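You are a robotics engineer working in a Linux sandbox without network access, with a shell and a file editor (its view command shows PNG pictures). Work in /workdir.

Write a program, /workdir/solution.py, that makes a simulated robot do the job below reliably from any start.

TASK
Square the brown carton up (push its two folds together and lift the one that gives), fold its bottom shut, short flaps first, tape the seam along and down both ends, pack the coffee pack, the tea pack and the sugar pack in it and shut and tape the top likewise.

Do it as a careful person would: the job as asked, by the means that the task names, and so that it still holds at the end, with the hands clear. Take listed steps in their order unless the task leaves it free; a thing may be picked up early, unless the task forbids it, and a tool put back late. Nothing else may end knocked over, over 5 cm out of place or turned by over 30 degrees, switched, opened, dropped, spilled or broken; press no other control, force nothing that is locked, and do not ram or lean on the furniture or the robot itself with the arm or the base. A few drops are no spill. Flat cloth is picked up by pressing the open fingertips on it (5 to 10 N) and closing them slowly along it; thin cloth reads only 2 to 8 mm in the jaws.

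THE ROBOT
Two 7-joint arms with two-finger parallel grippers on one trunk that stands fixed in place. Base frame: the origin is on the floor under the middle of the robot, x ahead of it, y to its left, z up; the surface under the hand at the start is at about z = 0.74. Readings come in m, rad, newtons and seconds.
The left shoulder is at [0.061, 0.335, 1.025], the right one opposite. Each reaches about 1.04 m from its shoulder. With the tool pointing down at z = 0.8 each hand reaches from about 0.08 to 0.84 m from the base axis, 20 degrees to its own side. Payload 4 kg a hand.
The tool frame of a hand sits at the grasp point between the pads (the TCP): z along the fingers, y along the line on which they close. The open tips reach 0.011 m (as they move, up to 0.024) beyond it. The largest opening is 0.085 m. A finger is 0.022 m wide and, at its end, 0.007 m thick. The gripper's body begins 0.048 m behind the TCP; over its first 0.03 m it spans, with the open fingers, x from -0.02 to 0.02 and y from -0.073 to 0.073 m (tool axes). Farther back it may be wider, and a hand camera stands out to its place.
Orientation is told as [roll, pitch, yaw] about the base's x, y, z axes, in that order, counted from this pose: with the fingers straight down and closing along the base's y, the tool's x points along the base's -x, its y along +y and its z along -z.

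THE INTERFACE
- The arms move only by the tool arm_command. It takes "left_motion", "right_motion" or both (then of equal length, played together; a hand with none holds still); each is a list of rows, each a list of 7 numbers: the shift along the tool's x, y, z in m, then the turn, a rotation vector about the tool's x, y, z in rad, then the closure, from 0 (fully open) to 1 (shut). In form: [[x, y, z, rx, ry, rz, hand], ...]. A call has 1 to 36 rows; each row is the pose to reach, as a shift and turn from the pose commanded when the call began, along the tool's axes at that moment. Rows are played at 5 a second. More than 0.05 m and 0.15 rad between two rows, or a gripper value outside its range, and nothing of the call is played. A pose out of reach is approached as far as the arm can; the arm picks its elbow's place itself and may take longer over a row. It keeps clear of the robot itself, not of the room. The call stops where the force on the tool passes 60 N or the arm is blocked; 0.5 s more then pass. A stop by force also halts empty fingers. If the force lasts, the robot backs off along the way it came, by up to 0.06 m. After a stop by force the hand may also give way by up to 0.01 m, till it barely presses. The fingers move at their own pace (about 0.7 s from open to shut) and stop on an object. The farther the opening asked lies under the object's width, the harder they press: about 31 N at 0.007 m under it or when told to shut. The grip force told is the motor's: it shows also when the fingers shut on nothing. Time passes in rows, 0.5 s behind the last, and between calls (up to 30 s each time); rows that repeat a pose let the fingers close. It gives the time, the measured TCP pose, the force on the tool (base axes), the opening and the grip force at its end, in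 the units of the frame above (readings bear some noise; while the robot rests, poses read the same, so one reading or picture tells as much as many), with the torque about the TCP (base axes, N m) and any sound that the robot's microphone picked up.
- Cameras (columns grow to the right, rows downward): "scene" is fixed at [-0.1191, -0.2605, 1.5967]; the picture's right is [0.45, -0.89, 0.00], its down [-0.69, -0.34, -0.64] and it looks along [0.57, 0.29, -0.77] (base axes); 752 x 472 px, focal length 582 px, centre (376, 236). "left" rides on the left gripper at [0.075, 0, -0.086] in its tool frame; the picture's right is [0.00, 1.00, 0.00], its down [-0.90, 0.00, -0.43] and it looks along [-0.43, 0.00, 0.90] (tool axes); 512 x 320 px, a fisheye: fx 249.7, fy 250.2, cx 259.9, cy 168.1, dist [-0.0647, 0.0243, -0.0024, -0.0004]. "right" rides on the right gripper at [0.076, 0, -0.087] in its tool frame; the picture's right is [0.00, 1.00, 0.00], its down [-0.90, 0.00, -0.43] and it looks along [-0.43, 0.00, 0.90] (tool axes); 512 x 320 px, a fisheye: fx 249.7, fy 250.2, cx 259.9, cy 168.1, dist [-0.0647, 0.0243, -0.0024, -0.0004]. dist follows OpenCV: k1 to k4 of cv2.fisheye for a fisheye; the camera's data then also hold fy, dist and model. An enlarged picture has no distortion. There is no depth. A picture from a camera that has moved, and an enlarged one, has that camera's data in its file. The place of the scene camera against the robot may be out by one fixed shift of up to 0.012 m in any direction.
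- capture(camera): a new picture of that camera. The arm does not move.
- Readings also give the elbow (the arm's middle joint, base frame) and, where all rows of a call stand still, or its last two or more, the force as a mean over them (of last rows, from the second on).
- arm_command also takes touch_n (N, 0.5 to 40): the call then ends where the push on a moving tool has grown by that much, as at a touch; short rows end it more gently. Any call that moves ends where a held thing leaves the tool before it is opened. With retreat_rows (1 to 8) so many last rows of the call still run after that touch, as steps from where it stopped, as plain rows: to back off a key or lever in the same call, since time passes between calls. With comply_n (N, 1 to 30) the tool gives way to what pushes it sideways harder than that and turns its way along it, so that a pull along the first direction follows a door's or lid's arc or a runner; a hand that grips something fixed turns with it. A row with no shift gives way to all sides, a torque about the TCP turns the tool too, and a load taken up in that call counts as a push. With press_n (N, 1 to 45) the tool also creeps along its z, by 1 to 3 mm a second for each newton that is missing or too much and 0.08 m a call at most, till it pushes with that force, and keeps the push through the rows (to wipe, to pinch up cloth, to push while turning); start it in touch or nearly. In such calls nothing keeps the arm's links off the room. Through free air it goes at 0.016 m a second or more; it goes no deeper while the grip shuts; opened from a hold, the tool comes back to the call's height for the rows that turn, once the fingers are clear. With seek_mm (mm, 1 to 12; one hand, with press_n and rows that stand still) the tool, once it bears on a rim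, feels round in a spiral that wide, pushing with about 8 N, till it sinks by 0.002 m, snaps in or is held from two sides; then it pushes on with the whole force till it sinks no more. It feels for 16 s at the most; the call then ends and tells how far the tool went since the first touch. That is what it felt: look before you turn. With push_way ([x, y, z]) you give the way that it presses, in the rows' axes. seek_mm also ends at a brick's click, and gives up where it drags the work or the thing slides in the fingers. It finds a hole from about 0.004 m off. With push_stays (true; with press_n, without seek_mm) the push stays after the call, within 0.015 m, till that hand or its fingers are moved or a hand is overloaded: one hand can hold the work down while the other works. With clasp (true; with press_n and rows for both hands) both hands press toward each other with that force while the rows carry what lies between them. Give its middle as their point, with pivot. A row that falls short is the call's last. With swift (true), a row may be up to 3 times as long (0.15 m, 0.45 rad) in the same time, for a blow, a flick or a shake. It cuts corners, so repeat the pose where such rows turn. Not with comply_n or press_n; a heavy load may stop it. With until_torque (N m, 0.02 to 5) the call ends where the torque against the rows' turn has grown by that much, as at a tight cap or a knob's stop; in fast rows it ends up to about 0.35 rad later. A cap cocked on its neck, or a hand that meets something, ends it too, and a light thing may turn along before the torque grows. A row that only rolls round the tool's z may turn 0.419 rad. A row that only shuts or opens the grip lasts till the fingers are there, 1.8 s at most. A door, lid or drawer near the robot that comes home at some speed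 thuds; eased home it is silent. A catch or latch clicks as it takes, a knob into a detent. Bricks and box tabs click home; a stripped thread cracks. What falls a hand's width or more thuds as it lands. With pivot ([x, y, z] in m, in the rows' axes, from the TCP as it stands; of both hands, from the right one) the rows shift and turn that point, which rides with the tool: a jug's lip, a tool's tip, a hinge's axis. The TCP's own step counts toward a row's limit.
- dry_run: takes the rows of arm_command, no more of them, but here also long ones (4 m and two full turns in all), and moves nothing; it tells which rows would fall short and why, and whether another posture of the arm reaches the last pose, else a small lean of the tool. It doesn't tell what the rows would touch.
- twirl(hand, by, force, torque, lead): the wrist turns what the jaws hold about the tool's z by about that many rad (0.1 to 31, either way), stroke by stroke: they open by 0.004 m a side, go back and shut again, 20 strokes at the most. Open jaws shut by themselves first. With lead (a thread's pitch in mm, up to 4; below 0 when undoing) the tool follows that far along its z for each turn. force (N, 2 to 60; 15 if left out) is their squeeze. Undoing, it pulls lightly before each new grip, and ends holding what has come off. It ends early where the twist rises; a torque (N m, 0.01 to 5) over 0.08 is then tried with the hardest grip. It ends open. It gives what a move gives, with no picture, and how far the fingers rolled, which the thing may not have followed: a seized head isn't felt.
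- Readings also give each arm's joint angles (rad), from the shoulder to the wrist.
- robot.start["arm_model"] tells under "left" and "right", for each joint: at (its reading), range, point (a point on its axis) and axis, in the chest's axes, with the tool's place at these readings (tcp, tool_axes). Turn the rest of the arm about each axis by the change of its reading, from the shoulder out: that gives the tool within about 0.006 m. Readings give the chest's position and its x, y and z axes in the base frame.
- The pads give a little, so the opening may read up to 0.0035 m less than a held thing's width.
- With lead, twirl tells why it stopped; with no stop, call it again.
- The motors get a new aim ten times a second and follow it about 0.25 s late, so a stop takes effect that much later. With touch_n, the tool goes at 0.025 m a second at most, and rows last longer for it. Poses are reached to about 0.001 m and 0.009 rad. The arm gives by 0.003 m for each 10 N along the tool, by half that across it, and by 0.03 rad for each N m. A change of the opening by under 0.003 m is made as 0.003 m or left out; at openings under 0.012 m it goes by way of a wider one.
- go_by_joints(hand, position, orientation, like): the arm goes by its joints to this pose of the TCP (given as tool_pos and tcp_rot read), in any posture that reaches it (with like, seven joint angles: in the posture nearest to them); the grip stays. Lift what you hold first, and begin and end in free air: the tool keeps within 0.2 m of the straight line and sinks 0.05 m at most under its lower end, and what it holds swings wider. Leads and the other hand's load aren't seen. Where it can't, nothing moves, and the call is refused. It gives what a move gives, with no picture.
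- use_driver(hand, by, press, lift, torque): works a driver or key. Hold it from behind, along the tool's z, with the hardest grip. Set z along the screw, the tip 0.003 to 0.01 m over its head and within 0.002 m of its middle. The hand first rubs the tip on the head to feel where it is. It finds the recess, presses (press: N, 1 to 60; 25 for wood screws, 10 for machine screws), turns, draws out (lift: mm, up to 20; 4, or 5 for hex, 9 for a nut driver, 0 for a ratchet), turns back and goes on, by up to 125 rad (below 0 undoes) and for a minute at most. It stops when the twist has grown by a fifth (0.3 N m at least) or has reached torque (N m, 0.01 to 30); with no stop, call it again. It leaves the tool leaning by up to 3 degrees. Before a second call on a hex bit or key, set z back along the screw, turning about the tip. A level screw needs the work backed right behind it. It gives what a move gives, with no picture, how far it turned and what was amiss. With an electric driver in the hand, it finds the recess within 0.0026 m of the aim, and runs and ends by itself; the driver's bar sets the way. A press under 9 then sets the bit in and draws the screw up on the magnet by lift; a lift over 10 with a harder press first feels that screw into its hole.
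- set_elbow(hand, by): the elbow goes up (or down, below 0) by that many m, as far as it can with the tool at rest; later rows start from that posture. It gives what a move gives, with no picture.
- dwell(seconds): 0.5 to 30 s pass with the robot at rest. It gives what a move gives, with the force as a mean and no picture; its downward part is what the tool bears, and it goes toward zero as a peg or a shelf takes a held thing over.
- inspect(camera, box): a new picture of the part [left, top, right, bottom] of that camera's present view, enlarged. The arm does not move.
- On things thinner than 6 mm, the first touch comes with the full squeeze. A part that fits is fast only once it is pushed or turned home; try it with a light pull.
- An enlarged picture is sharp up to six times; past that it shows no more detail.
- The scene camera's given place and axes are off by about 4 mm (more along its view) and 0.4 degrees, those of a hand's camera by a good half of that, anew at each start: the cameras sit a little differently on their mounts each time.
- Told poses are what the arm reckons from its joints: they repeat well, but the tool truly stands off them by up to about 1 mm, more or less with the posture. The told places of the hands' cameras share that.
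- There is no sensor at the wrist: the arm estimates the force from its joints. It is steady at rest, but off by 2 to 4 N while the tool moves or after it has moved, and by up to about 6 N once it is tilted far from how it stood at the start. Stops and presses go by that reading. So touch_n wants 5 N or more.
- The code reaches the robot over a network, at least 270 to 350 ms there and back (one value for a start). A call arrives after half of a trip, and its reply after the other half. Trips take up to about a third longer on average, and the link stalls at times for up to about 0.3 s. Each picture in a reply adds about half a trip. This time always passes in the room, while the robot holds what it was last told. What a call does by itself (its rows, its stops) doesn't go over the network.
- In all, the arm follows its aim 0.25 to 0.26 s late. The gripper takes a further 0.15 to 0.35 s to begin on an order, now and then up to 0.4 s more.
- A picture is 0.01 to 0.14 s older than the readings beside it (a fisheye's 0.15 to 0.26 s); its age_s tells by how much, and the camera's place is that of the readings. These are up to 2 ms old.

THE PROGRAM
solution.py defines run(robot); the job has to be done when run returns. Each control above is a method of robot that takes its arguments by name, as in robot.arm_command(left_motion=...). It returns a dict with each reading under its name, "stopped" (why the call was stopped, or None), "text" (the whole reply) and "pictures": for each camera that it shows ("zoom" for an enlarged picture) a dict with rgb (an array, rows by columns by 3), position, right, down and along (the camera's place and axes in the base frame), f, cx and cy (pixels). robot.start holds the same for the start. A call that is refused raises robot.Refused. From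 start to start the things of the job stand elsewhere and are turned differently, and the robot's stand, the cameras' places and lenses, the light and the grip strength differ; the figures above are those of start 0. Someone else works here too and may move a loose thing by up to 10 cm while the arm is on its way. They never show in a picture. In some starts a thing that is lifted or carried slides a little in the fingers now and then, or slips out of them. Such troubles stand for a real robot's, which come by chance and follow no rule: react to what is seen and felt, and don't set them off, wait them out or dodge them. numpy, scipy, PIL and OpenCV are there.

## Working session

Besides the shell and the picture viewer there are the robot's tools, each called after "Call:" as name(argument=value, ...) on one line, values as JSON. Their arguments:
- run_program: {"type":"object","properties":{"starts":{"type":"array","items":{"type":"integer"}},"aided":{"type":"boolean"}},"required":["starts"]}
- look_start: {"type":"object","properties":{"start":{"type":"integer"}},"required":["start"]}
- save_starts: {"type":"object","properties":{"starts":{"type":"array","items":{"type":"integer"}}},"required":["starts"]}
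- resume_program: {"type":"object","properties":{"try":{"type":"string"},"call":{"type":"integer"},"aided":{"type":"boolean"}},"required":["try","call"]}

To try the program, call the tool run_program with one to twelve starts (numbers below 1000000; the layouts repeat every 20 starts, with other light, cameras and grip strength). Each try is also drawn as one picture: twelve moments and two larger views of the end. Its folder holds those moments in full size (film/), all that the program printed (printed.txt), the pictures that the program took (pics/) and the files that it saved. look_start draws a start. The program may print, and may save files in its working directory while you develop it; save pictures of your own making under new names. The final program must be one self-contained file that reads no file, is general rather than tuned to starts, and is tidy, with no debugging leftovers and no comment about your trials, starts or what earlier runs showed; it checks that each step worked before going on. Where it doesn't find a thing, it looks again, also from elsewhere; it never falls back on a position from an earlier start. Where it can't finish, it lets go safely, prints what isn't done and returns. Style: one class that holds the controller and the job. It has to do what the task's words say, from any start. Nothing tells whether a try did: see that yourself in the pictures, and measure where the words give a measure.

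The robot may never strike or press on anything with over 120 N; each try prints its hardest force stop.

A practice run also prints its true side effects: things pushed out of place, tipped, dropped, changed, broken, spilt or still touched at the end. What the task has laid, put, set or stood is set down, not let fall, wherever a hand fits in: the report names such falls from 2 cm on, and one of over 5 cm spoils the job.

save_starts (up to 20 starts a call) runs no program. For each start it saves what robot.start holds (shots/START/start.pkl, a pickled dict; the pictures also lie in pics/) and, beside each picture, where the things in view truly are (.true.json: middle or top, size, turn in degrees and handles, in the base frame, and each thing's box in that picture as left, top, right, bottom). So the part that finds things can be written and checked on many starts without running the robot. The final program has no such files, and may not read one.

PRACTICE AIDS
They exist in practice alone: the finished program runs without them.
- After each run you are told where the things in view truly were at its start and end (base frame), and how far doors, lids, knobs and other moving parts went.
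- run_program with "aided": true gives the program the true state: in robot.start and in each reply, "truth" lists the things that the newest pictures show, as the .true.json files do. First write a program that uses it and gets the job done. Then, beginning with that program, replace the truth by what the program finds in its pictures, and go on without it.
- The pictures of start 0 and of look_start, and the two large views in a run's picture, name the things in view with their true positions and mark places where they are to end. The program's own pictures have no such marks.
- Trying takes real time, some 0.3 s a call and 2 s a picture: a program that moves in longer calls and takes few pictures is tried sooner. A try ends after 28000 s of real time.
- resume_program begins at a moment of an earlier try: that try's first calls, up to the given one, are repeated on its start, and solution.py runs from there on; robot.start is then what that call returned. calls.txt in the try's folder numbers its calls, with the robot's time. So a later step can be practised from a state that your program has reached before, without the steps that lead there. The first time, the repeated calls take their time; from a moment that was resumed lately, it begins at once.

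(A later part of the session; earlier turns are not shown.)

```bash
cd /workdir && sed -n 1,480p src/main.py
```

```text
"""Square up a flat carton, shut and tape its bottom, pack it, and shut and tape its top.

All seeing is done with the two hand cameras, by fitting the outlines of things to their colours.
A pose of a hand is (position, axes) or (position, axes, opening); a place on the table is (x, y, yaw).
"""
import re

import cv2
import numpy as np
from scipy.spatial.transform import Rotation

X, Y, Z = np.eye(3)
rad = np.radians
HANDS = ("left", "right")
SIDE = {"left": 1.0, "right": -1.0}
DOWN = np.diag([-1.0, 1.0, -1.0])
TABLE = 0.74
CLEAR = TABLE + 0.35                    # above this height the hands travel freely

LONG, SHORT = 0.1018, 0.0718            # from the carton's middle to the middle of its end and side walls
BOARD, FLAP = 0.0035, 0.07
BOTTOM_RIM, TOP_RIM = 0.173, 0.1045     # height of the upper creases: standing on the top flaps, and on the bottom
PACKS = {"coffee": ("red", (0.090, 0.052, 0.040)),
         "tea": ("green", (0.085, 0.050, 0.038)),
         "sugar": ("yellow", (0.088, 0.054, 0.032))}

HUB_RADIUS, HANDLE_WIDTH = 0.036, 0.022
GRIP_FROM_HUB = np.array([-0.070, -0.0265, 0.030])    # in the axes of the gun as it lies, from the table up
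HANDLE_END = np.array([-0.156, 0.0265, 0.028])        # likewise, where it lies plate up
HUB = np.array([0.070, -0.0265, -0.028])              # these three in the axes of the hand that holds it
ROLLER = np.array([0.177, 0.0325, 0.001])
GUN_CORNERS = np.array([[0.19, 0.04, 0.03], [0.18, 0.0, 0.03], [0.1, -0.075, 0.03]])

COLOURS = {"red": (2, 15, 0.16, 0.06), "brown": (31, 8, 0.24, 0.06),    # hue, its spread, least saturation and value
           "yellow": (46, 9.5, 0.24, 0.3), "green": (125, 55, 0.085, 0.06)}
SWEEPS = ((0.45, 0.05), (0.54, 0.12), (0.36, 0.12))     # how far ahead and how much wider the hands look over the table
CELL = 0.005
GRID = np.dstack([*np.meshgrid(0.1 + CELL * np.arange(180), -0.9 + CELL * np.arange(300), indexing="ij"),
                  np.full((180, 300), TABLE)])


class Failed(Exception):
    """A step could not be done."""


class Slipped(Failed):
    """What a hand held is no longer in it."""


def vec(*a):
    return np.array(a, float)


def unit(v):
    return v / np.linalg.norm(v)


def turn(axis, angle):
    x, y, z = unit(np.asarray(axis, float))
    k = np.array([[0, -z, y], [z, 0, -x], [-y, x, 0]])
    return np.eye(3) + np.sin(angle) * k + (1 - np.cos(angle)) * k @ k


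def rotvec(matrix):
    return Rotation.from_matrix(matrix).as_rotvec()


def heading(yaw):
    return vec(np.cos(yaw), np.sin(yaw), 0)


def wrap(angle, period=np.pi):
    return (angle + period / 2) % period - period / 2


def on_table(place, offset=(0, 0, 0)):
    """A point given in the axes of a place on the table."""
    return vec(place[0], place[1], TABLE) + np.asarray(offset) @ turn(Z, place[2]).T


def axes(z, x):
    """Tool axes with the fingers along z and the camera on the side x."""
    z = unit(z)
    x = unit(x - z * (x @ z))
    return np.column_stack([x, np.cross(z, x), z])


def leaning(out, degrees, camera):
    """Axes of a hand that points down and leans toward `out`."""
    return axes(-Z * np.cos(rad(degrees)) - out * np.sin(rad(degrees)), camera)


def tip_at(point, R, opening, edge=0.0):
    """The pose with the fingertips at a point: their middle, their edge on the camera's side (1) or the other (-1)."""
    length = np.interp(opening, [0, 0.02, 0.035, 0.05, 0.07, 0.085], [0.024, 0.0235, 0.0225, 0.0205, 0.016, 0.011])
    return point - 0.011 * edge * R[:, 0] - length * R[:, 2], R, opening


def moved(pose, by):
    return (pose[0] + by, *pose[1:])


def closure(opening):
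    return float(np.clip(1 - opening / 0.085, 0, 1))


def cuboid(low, high, step=0.012):
    """Points along the edges of a block, each with the normals of the two faces that meet there."""
    low, high, rows = vec(*low), vec(*high), []
    for k in range(3):
        i, j = (k + 1) % 3, (k + 2) % 3
        count = round((high[k] - low[k]) / step)
        for n in range(count):
            for a, b in ((-1, -1), (-1, 1), (1, -1), (1, 1)):
                share = np.zeros(3)
                share[[k, i, j]] = (n + 0.5) / count, a > 0, b > 0
                rows.append([low + share * (high - low), a * np.eye(3)[i], b * np.eye(3)[j]])
    return np.array(rows)


def block(length, width, height, floor=0.0, step=0.012):
    return cuboid((-length / 2, -width / 2, floor), (length / 2, width / 2, floor + height), step)


def ring(radius, height):
    return np.array([[radius * d + height * Z, d, d] for d in map(heading, np.arange(24) * np.pi / 12)])


def gun_outline(upturned):
    """The red parts of the lying tape gun that show from above, about its hub."""
    if upturned:
        hub = ring(HUB_RADIUS, 0.05)
        return np.vstack([hub[hub[:, 0, 1] < -0.017], cuboid((-0.191, 0.0155, 0.004), (-0.081, 0.0375, 0.034))])
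    handle = cuboid((-0.191, -0.0375, 0.013), (-0.059, -0.0155, 0.045))
    return np.vstack([ring(HUB_RADIUS, 0.058), handle[handle[:, 0, 0] < -0.066]])


def handle_outline(degrees):
    """The gun's handle about its tail end, sloping down to the nose; it slopes up where the gun stands on its edge."""
    width, height = (0.011, 0.016) if degrees >= 0 else (0.016, 0.011)
    edges = cuboid((-0.02, -width, -height), (0.105, width, height)) @ turn(Y, rad(degrees)).T
    edges[:, 0, 2] += max(0.025 + 0.27 * np.sin(rad(degrees)), 0.018)
    return edges


def tube_outline(degrees):
    """The carton lying on its front wall, opened by this angle, about the middle of that wall."""
    c, s = np.cos(rad(degrees)), np.sin(rad(degrees))
    shear = np.array([[1, 0, 0], [0, 1, -c], [0, 0, s]])
    edges = block(0.241, 0.2 + 2 * BOARD * s, 0.14 + 2 * BOARD * s)
    normals = edges[:, 1:] @ np.linalg.inv(shear)
    return np.concatenate([edges[:, :1] @ shear.T, normals / np.linalg.norm(normals, axis=2, keepdims=True)], 1)


def walls_outline(rim, skew=0.0):
    """The foot and the corners of the standing carton, its seam along x and its end walls this far out of square."""
    edges = block(2 * LONG, 2 * SHORT, rim)
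    edges[:, 0, 0] += skew * edges[:, 0, 1]
    return edges[edges[:, 0, 2] < rim - 0.001]


def sample(view, image, points):
    """What an image of a fisheye view holds at a two-dimensional array of points in the room."""
    d = points - view["position"]
    x, y, z = d @ view["right"], d @ view["down"], d @ view["along"]
    r = np.hypot(x, y) + 1e-9
    angle = np.arctan2(r, z)
    scale = angle * np.polyval([*view["dist"][::-1], 1], angle * angle) / r
    u, v = view["cx"] + view["f"] * x * scale, view["cy"] + view["fy"] * y * scale
    return cv2.remap(image, u.astype(np.float32), v.astype(np.float32), cv2.INTER_LINEAR)


def tint(view, colour, fill=0.0):
    """From 0 to 1, how surely each pixel has a colour; `fill` closes labels of about that half width."""
    hue, spread, palest, darkest = COLOURS[colour]
    h, s, v = np.moveaxis(cv2.cvtColor(view["colour"], cv2.COLOR_RGB2HSV), 2, 0)
    image = (np.clip((spread - abs(wrap(h - hue, 360))) / 3 + 0.5, 0, 1) * np.clip(1.5 * s / palest - 1, 0, 1)
             * np.clip(1.5 * v / darkest - 1, 0, 1)).astype(np.float32)
    size = 2 * int(fill * view["f"] / (view["position"][2] - TABLE)) + 1
    return cv2.morphologyEx(image, cv2.MORPH_CLOSE, cv2.getStructuringElement(cv2.MORPH_ELLIPSE, (size, size)))


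def agreement(view, image, outline, places, reach):
    """For each place, the share of the silhouette that has the colour just inside it and not just outside."""
    c, s = np.cos(places[:, 2:]), np.sin(places[:, 2:])
    points, a, b = (np.stack([c * v[:, 0] - s * v[:, 1], s * v[:, 0] + c * v[:, 1], 0 * c + v[:, 2]], -1)
                    for v in outline.swapaxes(0, 1))
    points += np.c_[places[:, :2], np.full(len(places), TABLE)][:, None]
    sight = view["position"] - points
    shows = (((a * sight).sum(-1) > 0) != ((b * sight).sum(-1) > 0)) | (outline[:, 1] == outline[:, 2]).all(1)
    out = 0.7 * reach * (a + b)
    contrast = sample(view, image, points - out) - sample(view, image, points + out)
    return (shows * contrast).sum(1) / np.maximum(shows.sum(1), 1)


def rating(views, images, outline, place, reach=0.004):
    """The agreement of an outline at one place, summed over the views."""
    return sum(agreement(view, image, outline, place[None], reach)[0] for view, image in zip(views, images))


def fit(views, images, outline, guess, span, swing):
    """The place within span and swing of a guess where an outline suits the images best, and how well."""
    size = np.hypot(*outline[:, 0, :2].T).max()
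    place, step = vec(*guess), span / 3
    shifts, turns = 3, int(np.ceil(swing * size / step))
    while step > 0.0003:
        grid = np.mgrid[-shifts:shifts + 1, -shifts:shifts + 1, -turns:turns + 1].reshape(3, -1).T
        places = place + grid * vec(step, step, step / size)
        scores = sum(agreement(v, i, outline, places, max(1.2 * step, 0.002)) for v, i in zip(views, images))
        place = places[scores >= scores.max() - 0.004].mean(0) if step < span / 4 else places[scores.argmax()]
        step, shifts, turns = step / 2, 2, 2
    return place, max(agreement(v, i, outline, place[None], 0.004)[0] for v, i in zip(views, images))


def patch(place, low, high):
    """The cells of the table's map under a rectangle given in the axes of a place."""
    local = (GRID - on_table(place)) @ turn(Z, place[2])
    return ((local[..., :2] >= low) & (local[..., :2] <= high)).all(-1)


def distance_to(cells):
    """For each cell of the map the distance to these cells, below zero within them."""
    outside, inside = (cv2.distanceTransform(m.astype(np.uint8), cv2.DIST_L2, 5) for m in (~cells, cells))
    return CELL * (np.minimum(outside, 1000) - inside)


def lookup(chart, points):
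    cell = np.round((np.asarray(points)[..., :2] - GRID[0, 0, :2]) / CELL).astype(int)
    return chart[np.clip(cell[..., 0], 0, chart.shape[0] - 1), np.clip(cell[..., 1], 0, chart.shape[1] - 1)]


class CartonPacker:
    def __init__(self, robot):
        self.robot = robot
        self.now = dict(robot.start)
        self.model = robot.start["arm_model"]
        self.chest = vec(*robot.start["chest position"])
        self.p, self.R = {}, {}
        self.g = {hand: self.opening(hand) for hand in HANDS}
        self.held = dict.fromkeys(HANDS, 0.0)           # the width of what each hand holds
        self.clasping = False
        self.heard = []
        self.cast = dict.fromkeys(HANDS, np.ones(3))    # the colour cast of each camera
        self.places = {}                                # where each thing was last seen or put
        self.stances = {}                               # each pack's length, width and height as it stands, and its floor
        self.fallen = set()                             # the packs that may not be lying flat on the table
        self.bench = self.room = self.tall = None       # maps: the table top, its free part, what stands up on it
        self.spot = self.gun_home = self.slide_path = self.views = self.seat = None
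        self.upturned = False                           # whether the gun was last seen lying plate up
        self.slid = np.zeros(3)                         # how far the gun's hub has moved since it was gripped
        self.strips = [False, False]                    # whether a whole strip was laid from each end of the seam
        for hand in HANDS:
            self.resync(hand)

    # ---- the arms

    def call(self, control, **args):
        reply = getattr(self.robot, control)(**args)
        self.now.update(reply)
        return reply

    def measured(self, hand):
        return vec(*self.now[hand + "_tool_pos"]), Rotation.from_euler("xyz", self.now[hand + "_tcp_rot"]).as_matrix() @ DOWN

    def resync(self, hand):
        self.p[hand], self.R[hand] = self.measured(hand)

    def opening(self, hand):
        return self.now[hand + "_gripper_width"]

    def force(self, hand):
        return vec(*self.now[hand + "_force"])

    def from_shoulder(self, hand, point):
        """The level way from a shoulder to a point."""
        return (point - self.chest - self.model[hand]["point"][1]) * vec(1, 1, 0)

    def reach(self, points):
        """How far points are from the left shoulder, whose hand takes the packs."""
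        return np.linalg.norm(self.from_shoulder("left", points), axis=-1)

    def lean_to_reach(self, hand, point):
        """The turn that leans an upright hand toward its shoulder as far as a distant point needs."""
        way = self.from_shoulder(hand, point)
        return turn(np.cross(way, Z), rad(np.interp(np.linalg.norm(way), [0.64, 0.88], [0, 30])))

    def forward(self, hand, q):
        """The tool's pose at these joint angles, and a point on each joint's axis with its direction."""
        m = self.model[hand]
        R, t, points, spins = np.eye(3), self.chest, [], []
        for axis, point, at, angle in zip(m["axis"], np.array(m["point"]), m["at"], q):
            points.append(R @ point + t)
            spins.append(R @ axis)
            step = turn(axis, angle - at)
            R, t = R @ step, t + R @ (point - step @ point)
        return R @ m["tcp"] + t, R @ np.array(m["tool_axes"]).T, np.array(points), np.array(spins)

    def inverse(self, hand, pose, q, rounds):
        """Joint angles near q for a pose, elbow up and out, and how far they miss it."""
        low, high = np.array(self.model[hand]["range"]).T
        for k in range(rounds):
            at, facing, points, spins = self.forward(hand, q)
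            miss = np.r_[pose[0] - at, 0.3 * rotvec(pose[1] @ facing.T)]
            jacobian = np.vstack([np.cross(spins, at - points).T, 0.3 * spins.T])
            solver = jacobian.T @ np.linalg.inv(jacobian @ jacobian.T + 1e-4 * np.eye(6))
            step = solver @ miss
            if k < rounds - 5:
                wish = -3 * ((2 * q - low - high) / (high - low)) ** 11
                wish[:3] += np.cross(spins[:3], points[3] - points[:3]) @ vec(0, 0.5 * SIDE[hand], 4)
                step += 0.15 * (np.eye(7) - solver @ jacobian) @ wish
            q = np.clip(q + step * min(1, 0.4 / (abs(step).max() + 1e-9)), low, high)
        return q, np.linalg.norm(miss)

    def posture(self, hand, poses):
        """The joint angles from which a list of poses is followed most comfortably, and their cost."""
        m = self.model[hand]
        low, high = np.array(m["range"]).T
        wrist = self.from_shoulder(hand, poses[0][0] - 0.309 * poses[0][1][:, 2])
        swing = np.arctan2(wrist[1], wrist[0]) * np.sign(m["axis"][0][2])
        found = []
        for forearm in (0, 1.4, -1.4):
            for roll in (-1.6, 1.6):
                first = q = self.inverse(hand, poses[0], vec(swing, 0.5, 0, 1.4, forearm, 1.2, roll), 40)[0]
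                costs = []
                for pose in poses:
                    q, miss = self.inverse(hand, pose, q, 12)
                    tight = np.maximum(0, 0.6 - np.minimum(q - low, high - q))
                    costs.append(100 * miss + 3 * tight @ tight + 0.1 * (abs(q[2]) + abs(q[4]))
                                 + (q[1] < -0.3) + 0.5 * (q[5] < 0))
                found.append((first, max(costs)))
        return min(found, key=lambda f: f[1])

    def overhead(self, hand, pose):
        """A pose above the given one, clear of everything and within easy reach."""
        way = self.from_shoulder(hand, pose[0] - 0.309 * pose[1][:, 2])
        p = pose[0] - unit(way) * max(0, np.linalg.norm(way) - 0.55)
        return vec(p[0], p[1], max(p[2], CLEAR)), pose[1]

    def rise(self, *hands):
        low = [hand for hand in hands if self.p[hand][2] < CLEAR - 0.01]
        if low:
            self.follow({hand: [self.overhead(hand, (self.p[hand], self.R[hand]))] for hand in low})

    def approach(self, routes):
        """Bring hands from above to the first pose of their routes, in postures that suit the rest."""
        self.rise(*routes)
        for hand, route in routes.items():
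            p, R = self.overhead(hand, route[0])
            q = self.posture(hand, [(p, R), *route])[0]
            try:
                reply = self.call("go_by_joints", hand=hand, position=p.tolist(), like=q.tolist(),
                                  orientation=Rotation.from_matrix(R @ DOWN).as_euler("xyz").tolist())
            except self.robot.Refused:
                start, at = vec(*self.now[hand + "_joint angles"]), self.p[hand]
                self.move(hand, *((at + s * (p - at), self.forward(hand, start + s * (q - start))[1])
                                  for s in np.arange(1, 8) / 8), (p, R))
                continue
            if reply["stopped"]:
                self.resync(hand)
                raise Failed(f"the {hand} arm was stopped: {reply['stopped']}")
            self.p[hand], self.R[hand] = p, R
        self.follow({hand: route[:1] for hand, route in routes.items()})

    def follow(self, poses, speed=0.2, spin=0.6, **options):
        """Lead hands together through lists of poses, at so many m and rad a second; tell if a touch ended it."""
        rows = {hand: [] for hand in poses}
        last = {hand: (self.p[hand], self.R[hand], self.g[hand]) for hand in poses}
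        for group in zip(*poses.values()):
            legs = {}
            for hand, pose in zip(poses, group):
                p, R, g = last[hand]
                last[hand] = (pose[0], pose[1], pose[2] if len(pose) > 2 else g)
                legs[hand] = (p, R, pose[0] - p, rotvec(pose[1] @ R.T))
            seconds = max(max(np.linalg.norm(shift) / speed, np.linalg.norm(w) / spin) for _, _, shift, w in legs.values())
            count = max(1, int(np.ceil(5 * seconds - 1e-6)))
            for hand, (p, R, shift, w) in legs.items():
                rows[hand] += [(p + shift * s, Rotation.from_rotvec(w * s).as_matrix() @ R, last[hand][2])
                               for s in np.arange(1, count + 1) / count]
        played, touched = self.play({hand: r[:36] for hand, r in rows.items()}, options)
        rest = {hand: r[played:] for hand, r in rows.items() if r[played:]}
        return self.follow(rest, speed, spin, **options) if rest and not touched else touched

    def play(self, rows, options):
        """Send one call's rows; tell how many were played and if a touch ended them."""
        motions = {hand + "_motion": [[*(p - self.p[hand]) @ self.R[hand], *rotvec(self.R[hand].T @ R), closure(opening)]
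                                      for p, R, opening in r] for hand, r in rows.items()}
        reply = self.call("arm_command", **{name: np.array(m).tolist() for name, m in motions.items()}, **options)
        stop = reply["stopped"] or ""
        self.heard += re.findall(r"rip|snap", " ".join(re.findall(r"heard: .*", reply["text"])))
        for hand, r in rows.items():
            self.p[hand], self.R[hand], self.g[hand] = r[-1]
            if stop or "press_n" in options or hand + " hand out of reach" in reply["text"]:
                self.resync(hand)
        for hand in HANDS:
            if stop and np.linalg.norm(self.p[hand] - self.measured(hand)[0]) > 0.0025:     # a stop ends the press of both
                self.resync(hand)
            if self.opening(hand) < self.held[hand] - 0.006:
                self.held[hand] = 0.0
                raise Slipped(f"the {hand} hand lost what it held")
        if "left the tool" in stop:
            return int(re.search(r"row (\d+)", stop).group(1)) - 1, False
        if stop and "touch_n" not in options:
            raise Failed(stop)
        return 36, bool(stop)

    def move(self, hand, *poses, **options):
        return self.follow({hand: poses}, **options)

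    def both(self, poses, **options):
        return self.follow({hand: poses(hand) for hand in HANDS}, **options)

    def shift(self, hand, by, **options):
        return self.move(hand, (self.p[hand] + by, self.R[hand]), **options)

    def spread(self, apart, up, **options):
        self.both(lambda h: [(self.p[h] + apart * SIDE[h] * Y + up * Z, self.R[h])], **options)

    def jaws(self, hand, opening):
        self.move(hand, (self.p[hand], self.R[hand], opening))

    def grip(self, hand, width):
        """Close on a thing of that width, which leaning jaws take askew; tell if it is there."""
        self.jaws(hand, width - 0.012)
        if -0.005 < self.opening(hand) - width < 0.003 + 0.035 * abs(self.R[hand][2, 1]):
            self.held[hand] = width
        return bool(self.held[hand])

    def release(self, hand, opening):
        self.held[hand] = 0.0
        self.jaws(hand, opening)

    def stand_aside(self, hand):
        self.approach({hand: [(vec(0.38, 0.33 * SIDE[hand], CLEAR + 0.02), axes(-Z, SIDE[hand] * Y), 0.085)]})

    # ---- seeing

    def look(self, hand):
        return self.balanced(dict(self.call("capture", camera=hand)["pictures"][hand], hand=hand))

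    def balanced(self, view):
        rgb = cv2.GaussianBlur(view["rgb"].astype(np.float32), (0, 0), 0.6) + 2
        return dict(view, colour=(rgb / (255 * self.cast[view["hand"]])).astype(np.float32))

    def look_from(self, x, left, right, lean=0):
        """A view from each hand, both turned toward the middle."""
        self.approach({hand: [(vec(x, y, CLEAR + 0.05 - 0.004 * lean), leaning(SIDE[hand] * Y, lean, SIDE[hand] * Y), 0.085)]
                       for hand, y in zip(HANDS, (left, right))})
        return [self.look(hand) for hand in HANDS]

    def look_at(self, place):
        return self.look_from(min(place[0], 0.53), max(place[1] + 0.2, -0.02), min(place[1] - 0.2, 0.02), 10)

    def sweep(self, x, wider=0.0):
        return self.look_from(x, 0.32 + wider, -0.24 - wider) + self.look_from(x, 0.06, -0.52 - wider)

    def footprint(self, name, margin=0.0):
        """The cells of the map that a thing covers."""
        place = self.places[name]
        if name == "gun":
            parts = [((-0.191, -0.04), (0, -0.014)), ((0, -0.075), (0.122, 0))]
            cells = np.linalg.norm(GRID - on_table(place), axis=2) < 0.055
        else:
            half = vec(*PACKS[name][1][:2]) / 2 if name in PACKS else vec(0.121, 0.171)
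            parts, cells = [(-half, half)], False
        for low, high in parts:
            cells = cells | patch(place, low, high)
        return distance_to(cells) <= margin

    def best_place(self, views, colour, outline, width, area, swing=np.pi / 2, fill=0.0):
        """Try an outline on the patches of its colour that are about this wide; the best place and its score."""
        images = [tint(view, colour, fill) for view in views]
        seen = np.max([sample(v, i, GRID + outline[:, 0, 2].max() * Z) for v, i in zip(views, images)], 0) * area
        peak = cv2.GaussianBlur(seen, (0, 0), 0.4 * width / CELL) - cv2.GaussianBlur(seen, (0, 0), 1.2 * width / CELL)
        tops = np.argwhere((peak == cv2.dilate(peak, np.ones((9, 9), np.uint8))) & (peak > 0.08))
        fits = [fit(views, images, outline, (*GRID[i, j, :2], 0), 0.018 + 0.12 * width, swing)
                for i, j in sorted(tops, key=lambda top: -peak[top[0], top[1]])[:4]]
        place, score = max(fits, key=lambda f: f[1], default=(np.zeros(3), 0))
        return vec(place[0], place[1], wrap(place[2], 2 * swing)), score

    def best_stance(self, name, views, area):
```

```bash
cd /workdir && sed -n 480,930p src/main.py
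```

```text
    def best_stance(self, name, views, area):
        """The best place, score and stance of a pack; one that fell may be on its side, its end or another pack."""
        colour, (length, width, height) = PACKS[name]
        stances = [(length, width, height, 0), (length, height, width, 0), (height, width, length, 0), (length, width, height, 0.04)]
        area = area & ~self.footprint("gun", 0.03) & (self.reach(GRID) < 0.9)
        return max(((*self.best_place(views, colour, block(*stance), 0.05, area, fill=0.025), stance)
                    for stance in stances[:4 if name in self.fallen else 1]), key=lambda f: f[1])

    def find(self, name, views, within=True):
        """Note where the flat carton, the gun or a pack shows in these views, within some cells of the map; tell if it does."""
        area = self.bench & within
        if name == "gun":
            for self.upturned in (False, True):
                place, score = self.best_place(views, "red", gun_outline(self.upturned), 0.07, area, np.pi)
                found = score > 0.7
                if found:
                    break
        elif name in PACKS:
            place, score, stance = self.best_stance(name, views, area)
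            found = score > (0.55 if len(views) == 1 else 0.42)
            if found:
                self.stances[name] = stance
        else:
            place, score = self.best_place(views, "brown", block(0.241, 0.339, 0.006, step=0.02), 0.24, area)
            found = score > 0.5
        if found:
            self.places[name] = place
        return found

    def look_closely(self, hand, name):
        """Find a thing under a hand; against glare, look again from a little to either side."""
        if self.find(name, [self.look(hand)]):
            return True
        p, R, views = self.p[hand], self.R[hand], []
        for aside in (0.05, -0.05):
            self.move(hand, (p + 0.07 * Z, R), (p + 0.07 * Z + aside * R[:, 1], R))
            views.append(self.look(hand))
        self.move(hand, (p + 0.07 * Z, R), (p, R))
        return self.find(name, views)

    def search(self, name):
        """Look for a thing all over the table, from its middle, then farther out, then nearer."""
        if not any(self.find(name, self.sweep(x, wider)) for x, wider in SWEEPS):
            raise Failed(f"the {name} is nowhere to be seen")

    def find_carton(self, rim, yaw):
        """The place of the standing carton, expected at the work spot with this yaw, and the views of it."""
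        def refined(skew):
            better = fit(views, soft, walls_outline(rim, skew), place, 0.018, 0.1)[0]
            return rating(views, soft, walls_outline(rim, skew), better, 0.002), tuple(better)

        guess, walls = vec(*self.spot[:2], yaw), walls_outline(rim)
        for aside in (0, -0.07, 0.07):
            views = self.look_at(guess + aside * X)
            images = [tint(view, "brown") for view in views]
            soft = [cv2.GaussianBlur(image, (0, 0), 1.6) for image in images]
            place = fit(views, images, walls, guess, 0.024, 0.12)[0]
            if rating(views, images, walls, place) < 1.15:
                guesses = guess + np.mgrid[-1:2, -1:2, 0:2].reshape(3, -1).T * vec(0.08, 0.08, np.pi / 2)
                place = max([place, *(fit(views, images, walls, g, 0.045, np.pi / 4)[0] for g in guesses)],
                            key=lambda p: rating(views, images, walls, p))
            if rating(views, images, walls, place) > 0.9:
                x, y, turned = max(map(refined, np.linspace(-0.05, 0.05, 5)))[1]
                return vec(x, y, yaw + wrap(turned - yaw)), views
        raise Failed("the carton does not stand as it should")

    def survey(self):
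        """Map the table top and find the things on it."""
        views = self.sweep(0.45)
        for hand in HANDS:
            pixels = np.vstack([sample(v, v["rgb"], GRID[40:130, 60:240]).reshape(-1, 3) for v in views if v["hand"] == hand])
            low, high = pixels.min(1), pixels.max(1)
            grey = pixels[(high < 248) & (low > 70) & (low > 0.8 * high)].astype(float)
            if len(grey):
                self.cast[hand] = np.median(grey / grey.mean(1, keepdims=True), 0)
        views = [self.balanced(view) for view in views]
        red, green, blue = np.moveaxis([sample(view, view["colour"], GRID) for view in views], 3, 0)
        light = (red + green + blue) / 3
        step = np.log((light[:, 2:72] + 0.02) / (light[:, :70] + 0.02)) * (light[:, :70] > 0.02)
        edge = GRID[np.median(step[:, :, 60:220], axis=2).sum(0).argmax() + 1, 0, 0]
        stone = (red - blue < 0.028 * (red + blue + 0.02)) & (light > 0.17) & (green < 1.1 * red + 0.03)
        stone = np.any([cv2.morphologyEx(s.astype(np.uint8), cv2.MORPH_OPEN, np.ones((5, 5), np.uint8)) for s in stone], 0)
        stone &= GRID[..., 0] > edge
        columns = GRID[0, stone[GRID[:, 0, 0] < edge + 0.45].sum(0) > 30, 1]
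        if len(columns) < 20:
            raise Failed("the table top is not to be seen")
        self.bench = (GRID[..., 0] > edge) & (GRID[..., 1] >= columns.min()) & (GRID[..., 1] <= columns.max())
        for name in ("flat carton", "gun", *PACKS):
            if not self.find(name, views):
                self.search(name)
            stone |= self.footprint(name, 0.005 if name == "flat carton" else 0.025)
        self.room = cv2.morphologyEx(stone.astype(np.uint8), cv2.MORPH_CLOSE, np.ones((7, 7), np.uint8)).astype(bool) & self.bench
        self.tall = ~self.room & (GRID[..., 0] > edge + 0.25) & (GRID[..., 1] < columns.max() - 0.03)

    # ---- making room

    def choose_spot(self):
        """Choose where the carton will stand: within reach of both arms, clear of the edge, the gun and what stands behind."""
        beside_gun = GRID[self.footprint("gun")][:, 1].max() + 0.3
        x = max(0.45, GRID[self.bench][:, 0].min() + 0.125)
        for _ in range(2):
            y = max(beside_gun, 0.383 - np.sqrt(0.655 ** 2 - (x - 0.06) ** 2))
            behind = GRID[self.tall & (abs(GRID[..., 1] - y + 0.05) < 0.15)][:, 0].min(initial=1.0)
            x = max(min(x, behind - 0.22), 0.39)
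        self.spot = vec(x, y, TABLE)

    def flat_goal(self):
        return vec(self.spot[0], self.spot[1] - 0.07, 0)

    def plan_slide(self):
        """Places through which the flat carton gets to the work spot without touching the gun or what stands behind."""
        start, goal = self.places["flat carton"], self.flat_goal()
        gap = distance_to(self.tall | self.footprint("gun"))
        rim, edge = block(0.242, 0.342, 0, step=0.02)[:, 0], GRID[self.bench][:, 0].min()
        paths = []
        for dx, dy, share in np.mgrid[-3:4, -3:4, 0:3].reshape(3, -1).T:
            via = vec(*(start + goal)[:2] / 2 + 0.025 * vec(dx, dy), start[2] * share / 2)
            paths.append(np.vstack([np.linspace(start, via, 7), np.linspace(via, goal, 7)[1:]]))

        def cost(path):
            near = np.maximum(0, 0.02 - lookup(gap, [on_table(place, rim) for place in path]))
            steps = np.diff(path, axis=0) * vec(1, 1, 0.15)
            return (300 * (near.max(1) ** 2).sum() + np.linalg.norm(steps, axis=1).sum()
                    + np.maximum(0, edge + 0.11 - path[:, 0]).sum())
        self.slide_path = min(paths, key=cost)

    def trouble(self, name):
        """For each cell of the map, how badly a pack would stand there: above zero where it must not."""
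        ahead, beside = GRID[..., 0] - self.spot[0], GRID[..., 1] - self.spot[1]
        needed = ((abs(ahead) < 0.12) & (beside < 0.14)) | (beside < 0.04)
        for place in self.slide_path:
            needed |= patch(place, (-0.121, -0.171), (0.121, 0.171))
        lacks = [0.06 - distance_to(needed), self.reach(GRID) - 0.68, 0.2 - self.reach(GRID)]
        lacks += [0.105 - np.linalg.norm(GRID - on_table(self.places[other]), axis=2) for other in PACKS if other != name]
        return np.max(lacks, 0)

    def gap_to_others(self, name):
        return distance_to(np.any([self.footprint(other) for other in PACKS if other != name], 0))

    def finger_room(self, name):
        """How far the other packs are from where the fingers come down beside this one."""
        return lookup(self.gap_to_others(name), on_table(self.places[name], [(0, -0.04, 0), (0, 0.04, 0)])).min()

    def parking(self, name):
        """The errand that takes a pack where it is in nobody's way, is easy to take again and leaves room for the others."""
        inside = cv2.erode(distance_to(~self.room), np.ones((9, 1), np.uint8))
        cost = (30 * np.maximum(0, self.trouble(name) + 0.01) + 10 * np.maximum(0, 0.035 - inside)
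                + 10 * np.maximum(0, 0.09 - distance_to(self.tall)))
        free = (cost < 0.05).astype(np.float32)
        cost += (4 / (30 + free.sum() - cv2.boxFilter(free, -1, (41, 41), normalize=False)) + 0.3 * np.maximum(0, 0.1 - inside)
                 + 0.1 * np.linalg.norm(GRID - on_table(self.places[name]), axis=2))
        offsets = (-0.012, 0.012) if self.in_carton(name) else (0,)
        return vec(*GRID.reshape(-1, 3)[cost.argmin(), :2], 0), 0.0, [(end, offset) for end in (0, np.pi) for offset in offsets]

    def make_room(self):
        """Choose the work spot and move the packs that are in the way."""
        self.gun_home = self.places["gun"]
        self.choose_spot()
        self.plan_slide()
        self.stand_aside("right")
        for tries in range(12):
            astray = [name for name in PACKS if name in self.fallen or lookup(self.trouble(name), self.places[name]) > 0.003 * tries]
            if not astray:
                return
            name = max(astray, key=self.finger_room)
            self.carry(name, self.parking)
            self.find(name, [self.look("left")])
        raise Failed("the packs could not be moved out of the way")

    # ---- the packs

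    def carton_cells(self):
        """The cells of the map that the open carton covers, once it stands ready for the packs."""
        if "carton" not in self.places:
            return np.zeros_like(self.bench)
        return patch(self.places["carton"], (-LONG, -SHORT), (LONG, SHORT))

    def in_carton(self, name):
        return bool(lookup(self.carton_cells(), self.places[name]))

    def flat(self, name):
        return self.stances[name][:3] == PACKS[name][1]

    def headroom(self):
        """For each cell of the map, the distance to the carton's walls or to what stands behind."""
        return np.minimum(distance_to(self.tall), abs(distance_to(self.carton_cells())))

    def pack_route(self, name, target, landing, choices):
        """Poses of the left hand: over a pack, gripping it, on the way, and setting it down at the height `landing`.

        Each choice tells how far the camera's side ends turned from the target, and how far toward that side the grip is.
        A pack that stands on its side or end is set down so tilted that it comes to lie flat. Into the carton it goes
        nearer to the middle, and out to the end wall only below the rim.
        """
        place, (length, width, height, floor) = self.places[name], self.stances[name]
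        lean, room = self.lean_to_reach("left", on_table(place)), self.headroom()
        air = 0.2 if lookup(distance_to(self.carton_cells()), np.linspace(place, target)).min() < 0.08 else 0.07
        up, tilt = max(height - 0.005, 0.035), 0 if self.flat(name) else rad(43)
        landing += up * np.cos(tilt) + min(length, width) / 2 * np.sin(tilt)
        inward = 0.25 * (on_table(self.places["carton"]) - on_table(target)) if lookup(self.carton_cells(), target) else 0
        routes = []
        for facing in (place[2], place[2] + np.pi):
            first = lean @ axes(-Z, heading(facing))
            pitch = turn(Y, np.arcsin(first[2, 0]))
            for end, offset in choices:
                a = on_table(place, (floor + 2 * BOARD * self.in_carton(name) + up) * Z) + offset * heading(facing)
                b = on_table(target, landing * Z) + offset * heading(target[2] + end)
                cramped = np.maximum(0, vec(0.065, 0.04, 0.04) - lookup(room, a + np.outer((0, 0.04, 0.08), heading(facing)))).sum()
                for swing in (target[2] + end - facing) % (2 * np.pi) - vec(0, 2 * np.pi):
                    way = [(p, self.lean_to_reach("left", p) @ axes(-Z, heading(facing + swing * k / 4)))
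                           for k, p in enumerate(np.linspace(a + air * Z, vec(*(b + inward)[:2], a[2] + air), 5))]
                    last = axes(-Z, heading(facing + swing)) @ turn(X if length > width else Y, tilt) @ pitch
                    route = [(a - 0.13 * first[:, 2], first), (a, first), *way[:4], (way[4][0], last),
                             (b + inward + 0.065 * Z, last), (b + 0.046 * Z, last), (b, last)]
                    if abs(swing) < 1.5 * np.pi:
                        routes.append((self.posture("left", route)[1] + 50 * cramped + 0.05 * abs(swing), route))
        return min(routes, key=lambda r: r[0])[1]

    def strayed(self, name):
        """Look at a pack from close above; how far it is from where it was expected, or None if that is much."""
        expected, stance = self.places[name], self.stances[name]
        if not self.look_closely("left", name):
            return self.search(name)
        off = vec(*(self.places[name] - expected)[:2], wrap(self.places[name][2] - expected[2]))
        return off if (abs(off) < (0.012, 0.012, 0.15)).all() and self.stances[name] == stance else None

    def take(self, name, route):
        """Grip a pack at the beginning of a route; tell if it is held."""
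        width = self.stances[name][1]
        opening = width + (0.012 if self.in_carton(name) else 0.02)
        self.approach({"left": [route[0] + (opening,), *route[1:]]})
        off = self.strayed(name)
        if off is None:
            return False
        route[:3] = [(p + vec(*off[:2], 0), turn(Z, off[2]) @ R) for p, R in route[:3]]
        if not self.move("left", *route[:2], touch_n=12) and self.grip("left", width):
            return True
        self.release("left", opening)
        self.move("left", route[0], speed=0.1)
        if self.strayed(name) is not None:
            self.nudge(name)
        return False

    def nudge(self, name):
        """Press on a pack that the jaws cannot get at, and slide it toward the carton's middle line or toward more room."""
        def pressing(share, up):
            """The fingertips swing about the knuckles, which stay over the goal."""
            R = self.lean_to_reach("left", top) @ axes((share - 1) * by - 0.09 * Z, camera)
            return tip_at(top + share * by + up * Z, R, 0.0)

        top = on_table(self.places[name], sum(self.stances[name][2:]) * Z)
        if self.in_carton(name):
            frame = turn(Z, self.places["carton"][2])
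            inward = (on_table(self.places["carton"]) - top) @ frame
            by, camera = frame @ (inward * vec(0.25, 1, 0)), frame[:, 0] * np.copysign(1, inward[0])
        else:
            room = np.min([self.headroom(), 0.03 + self.gap_to_others(name), 0.78 - self.reach(GRID)], 0)
            camera = max(map(heading, np.arange(16) * np.pi / 8), key=lambda way: lookup(room, top + np.outer((0.02, 0.04), way)).sum())
            by = 0.03 * camera
        self.approach({"left": [pressing(0.5, 0.15), pressing(0.5, 0), pressing(1.5, 0)]})
        if self.move("left", pressing(0.5, -0.02), touch_n=6):
            up = self.p["left"][2] - pressing(0.5, 0)[0][2] - 0.003
            self.move("left", *(pressing(share, up) for share in np.linspace(0.5, 1.55, 5)), speed=0.02)
        self.shift("left", 0.15 * Z, speed=0.1)
        self.fallen.add(name)

    def put(self, name, route):
        """Carry the held pack along a route and let go as it touches down; tell if that is at the route's end.

        If something in the carton is in the way, the pack is taken back to where it came from.
        """
        p, R = route[-1]
        self.move("left", *route[2:-3], speed=0.15)
        self.move("left", *route[-3:-1], speed=0.1)
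        self.move("left", (p - 0.025 * Z, R), touch_n=6)
        arrived = abs(self.p["left"][2] - p[2]) < 0.022
        if not arrived and lookup(self.carton_cells(), p):
            p, R = route[1]
            self.move("left", *route[-2:1:-1], speed=0.12)
            self.move("left", (p - 0.025 * Z, R), touch_n=6)
        self.release("left", self.stances[name][1] + 0.01)
        if not self.flat(name):
            self.shift("left", -0.06 * R[:, 2], speed=0.05)
        self.move("left", (vec(*self.p["left"][:2], route[2][0][2]), R), speed=0.1)
        self.fallen = self.fallen - {name} if arrived and self.flat(name) else self.fallen | {name}
        self.places[name], self.stances[name] = vec(p[0], p[1], wrap(np.arctan2(R[1, 0], R[0, 0]))), (*PACKS[name][1], 0)
        return arrived

    def look_for_fallen(self, name):
        """Find a pack that got away, in the carton or on the table."""
        self.fallen.add(name)
        self.shift("left", max(0, TABLE + 0.24 - self.p["left"][2]) * Z, speed=0.1)
        if "carton" in self.places:
            self.approach({"left": [(on_table(self.places["carton"], vec(-0.04, 0, 0.25)), axes(-Z, Y), 0.085)]})
            if self.find(name, [self.look("left")], self.carton_cells()):
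                return
        self.search(name)

    def carry(self, name, errand):
        """Take a pack on an errand and tell if it arrives; if it lies awkwardly, lay it flat on a free spot first."""
        for _ in range(16):
            handy = self.flat(name) and self.reach(on_table(self.places[name])) < 0.69 and not self.in_carton(name)
            doing = errand if handy else self.parking
            route = self.pack_route(name, *doing(name))
            try:
                if self.take(name, route):
                    arrived = self.put(name, route)
                    if doing == errand:
                        return arrived
            except Slipped:
                print(f"The {name} slipped out of the hand; looking for it.")
                self.look_for_fallen(name)
        raise Failed(f"the {name} could not be carried")

    def berth(self, name):
        """The errand that lays a pack in the open carton: two end to end on its floor, the third across their joint."""
        along, floor, camera, offset = {"coffee": (0.052, 0, np.pi, 0.013), "tea": (-0.052, 0, 0, 0.013),
                                        "sugar": (-0.004, 0.04, 0, -0.012)}[name]
        carton = self.places["carton"]
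        return vec(*on_table(carton, along * X)[:2], carton[2]), 2 * BOARD + floor, [(camera, offset)]

    def stow(self, name):
        """Carry a pack into the carton and see that it shows there; tell if its berth was free."""
        for _ in range(3):
            self.places["carton"] = self.settle(TOP_RIM, np.pi / 2)
            self.stand_aside("right")
            if not self.carry(name, self.berth):
                return False
            view = self.look("left")
            self.places["carton"] = self.find_carton(TOP_RIM, np.pi / 2)[0]
            target, floor, _ = self.berth(name)
            if fit([view], [tint(view, PACKS[name][0], 0.025)], block(*PACKS[name][1], floor), target, 0.018, 0.2)[1] > 0.3:
                return True
            self.look_for_fallen(name)
        raise Failed(f"the {name} is not to be seen in the carton")

    def fill(self):
        """Stow the packs one by one; if one finds its berth taken, empty the carton and begin again."""
        for _ in range(3):
            if all(self.stow(name) for name in PACKS):
                return
            self.places["carton"] = self.settle(TOP_RIM, np.pi / 2)
            self.stand_aside("right")
            for name in filter(self.in_carton, reversed(PACKS)):
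                self.look_for_fallen(name)
                self.carry(name, self.parking)
        raise Failed("the packs do not go into the carton")

    # ---- the carton

    def slide_flat(self):
        """Press the flat carton with both hands and slide it along the planned path."""
        def pressing(hand, height, path):
            points = [on_table(place, vec(0, 0.11 * SIDE[hand], height)) for place in path]
            farthest = max(points, key=lambda p: np.linalg.norm(self.from_shoulder(hand, p)))
            R = self.lean_to_reach(hand, farthest) @ axes(-Z, SIDE[hand] * Y)
            return [tip_at(point, R, 0.0) for point in points]
        path = self.slide_path
        self.approach({h: pressing(h, 0.08, path[:1]) + pressing(h, 0, path) for h in HANDS})
        self.both(lambda h: pressing(h, 0.025, path)[:1])
        height = {}
        for hand in HANDS:
            if not self.move(hand, pressing(hand, -0.003, path)[0], speed=0.01, touch_n=7):
                return
            height[hand] = self.p[hand][2] - pressing(hand, 0, path)[0][0][2] - 0.0025
        self.both(lambda h: pressing(h, height[h], path), speed=0.05)
        self.spread(0, 0.04)

    def line_up(self):
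        """Bring the flat carton to the work spot, its folds to the left and right; the place of its front wall."""
        for _ in range(5):
            if not self.find("flat carton", self.look_at(self.places["flat carton"])):
                self.search("flat carton")
            place = self.places["flat carton"]
            if (abs(place - self.flat_goal()) < (0.012, 0.012, 0.035)).all():
                return vec(*on_table(place, 0.07 * Y)[:2], place[2])
            self.plan_slide()
            self.slide_flat()
        raise Failed("the flat carton could not be slid to a free spot")

    def open_out(self, place, opened, higher):
        """Push the folds together and lift the right one, then bend the carton past square so that it stays."""
        left = heading(place[2] + np.pi / 2)
        level = dict.fromkeys(HANDS, 0.0)

        def slant(degrees):
            return Z * np.sin(rad(degrees)) - left * np.cos(rad(degrees))

        def right_fold(angle):
            return on_table(place, vec(0, -0.1, BOARD)) + 0.14 * slant(angle)

        def tips(hand, angle, inward=0.0, up=0.0):
            """The edges of the fingertips against a fold."""
            if hand == "left":
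                lean = np.interp(angle, [40, 105], [7, 32])
                height = 0.0006 + 0.022 * np.sin(rad(lean))
                off = BOARD * np.sin(rad(min(angle, 90))) + (height - BOARD) * np.tan(rad(max(angle - 90, 0)))
                point = on_table(place, vec(0, 0.1 + off, height))
            else:
                lean = np.interp(angle, [50, 90], [20, 0])
                point = right_fold(angle) + (0.0005 - np.interp(angle, [6, 12, 30, 60, 100], [0, 0.001, 0.002, 0.003, 0.005])) * Z
            out = SIDE[hand] * left
            return tip_at(point - inward * out + (up + level[hand]) * Z, leaning(out, lean, out), 0.05, -1)

        def astride(angle, back=-0.002, opening=0.04):
            """The right jaws astride the right fold, a fingertip on each of its walls."""
            lean = min(62, 90 - angle / 2)
            R = leaning(-left, lean, heading(place[2]))
            corner = right_fold(angle) + BOARD / np.sin(rad(angle / 2)) * slant(angle / 2)
            lower = corner - 0.04 * np.sin(rad(lean)) / np.sin(rad(angle)) * slant(angle)
            return tip_at(lower + 0.02 * slant(180 - lean) - back * R[:, 2], R, opening)

        hands = HANDS if opened < 30 else ("left",)
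        self.approach({h: [tips(h, 2, -0.016, 0.08), tips(h, 2), tips(h, 90)] for h in hands})
        self.follow({h: [tips(h, 2, -0.016, 0.012)] for h in hands}, speed=0.1)
        for hand, above_table in zip(hands, (0.0006, 0.0014 + higher)):
            if not self.move(hand, tips(hand, 2, -0.016, -0.008), speed=0.01, touch_n=6):
                return
            level[hand] = self.p[hand][2] + above_table - tips(hand, 2)[0][2]
            self.move(hand, tips(hand, 2, -0.016, 0.001))
        if level["left"] > 0.002 or level["right"] > 0.003 + higher:
            return
        if opened < 30:
            self.both(lambda h: [tips(h, *step) for step in ((2, -0.008), (2, 0.005), (6, 0.007), (6, 0.016))], speed=0.02)
            self.both(lambda h: [tips(h, *step) for step in ((12, 0.016), (20, 0.01), (30, 0.007), (40, 0.006))], speed=0.03)
            self.call("dwell", seconds=0.5)
            if self.force("left")[1] - self.force("right")[1] > 32:
                return self.spread(0.025, 0, speed=0.03)
            self.both(lambda h: [tips(h, a, np.interp(a, [50, 90], [0.005, 0.002])) for a in range(50, 91, 10)], speed=0.04)
            self.call("dwell", seconds=3)
            self.both(lambda h: [*(tips(h, a) for a in (75, 60, 45)), tips(h, 45, -0.02 * (h == "right"))], speed=0.06)
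            opened = 45
        self.approach({"right": [astride(opened, 0.06, 0.075), astride(opened), astride(90), astride(135)]})
        self.follow({"left": [tips("left", opened)] * 2, "right": [astride(opened, 0.004, 0.075), astride(opened + 5)]}, speed=0.04)
        angles = np.linspace(opened + 5, 105, 7)
        self.follow({"left": [tips("left", a) for a in angles], "right": [astride(a) for a in angles]}, speed=0.04)
        self.move("left", tips("left", 105, -0.012, 0.002), speed=0.015)
        self.move("left", tips("left", 105, -0.05, 0.04), tips("left", 105, -0.14, 0.08))
        self.move("right", *(astride(a) for a in range(110, 136, 5)), speed=0.04)
        self.call("dwell", seconds=3)
        self.move("right", *(astride(a, 0) for a in range(130, 89, -10)), astride(90, 0.04), speed=0.04)

    def square_up(self):
        """Open the flat carton to a square tube and stand that on its top flaps."""
        opened = 0
        for higher in (0, 0.001, -0.0007, 0.002, 0, 0.001):
            if opened < 15:
                place = self.line_up()
            if opened < 80:
                self.open_out(place, opened, higher)
            views = self.look_at(self.spot)
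```

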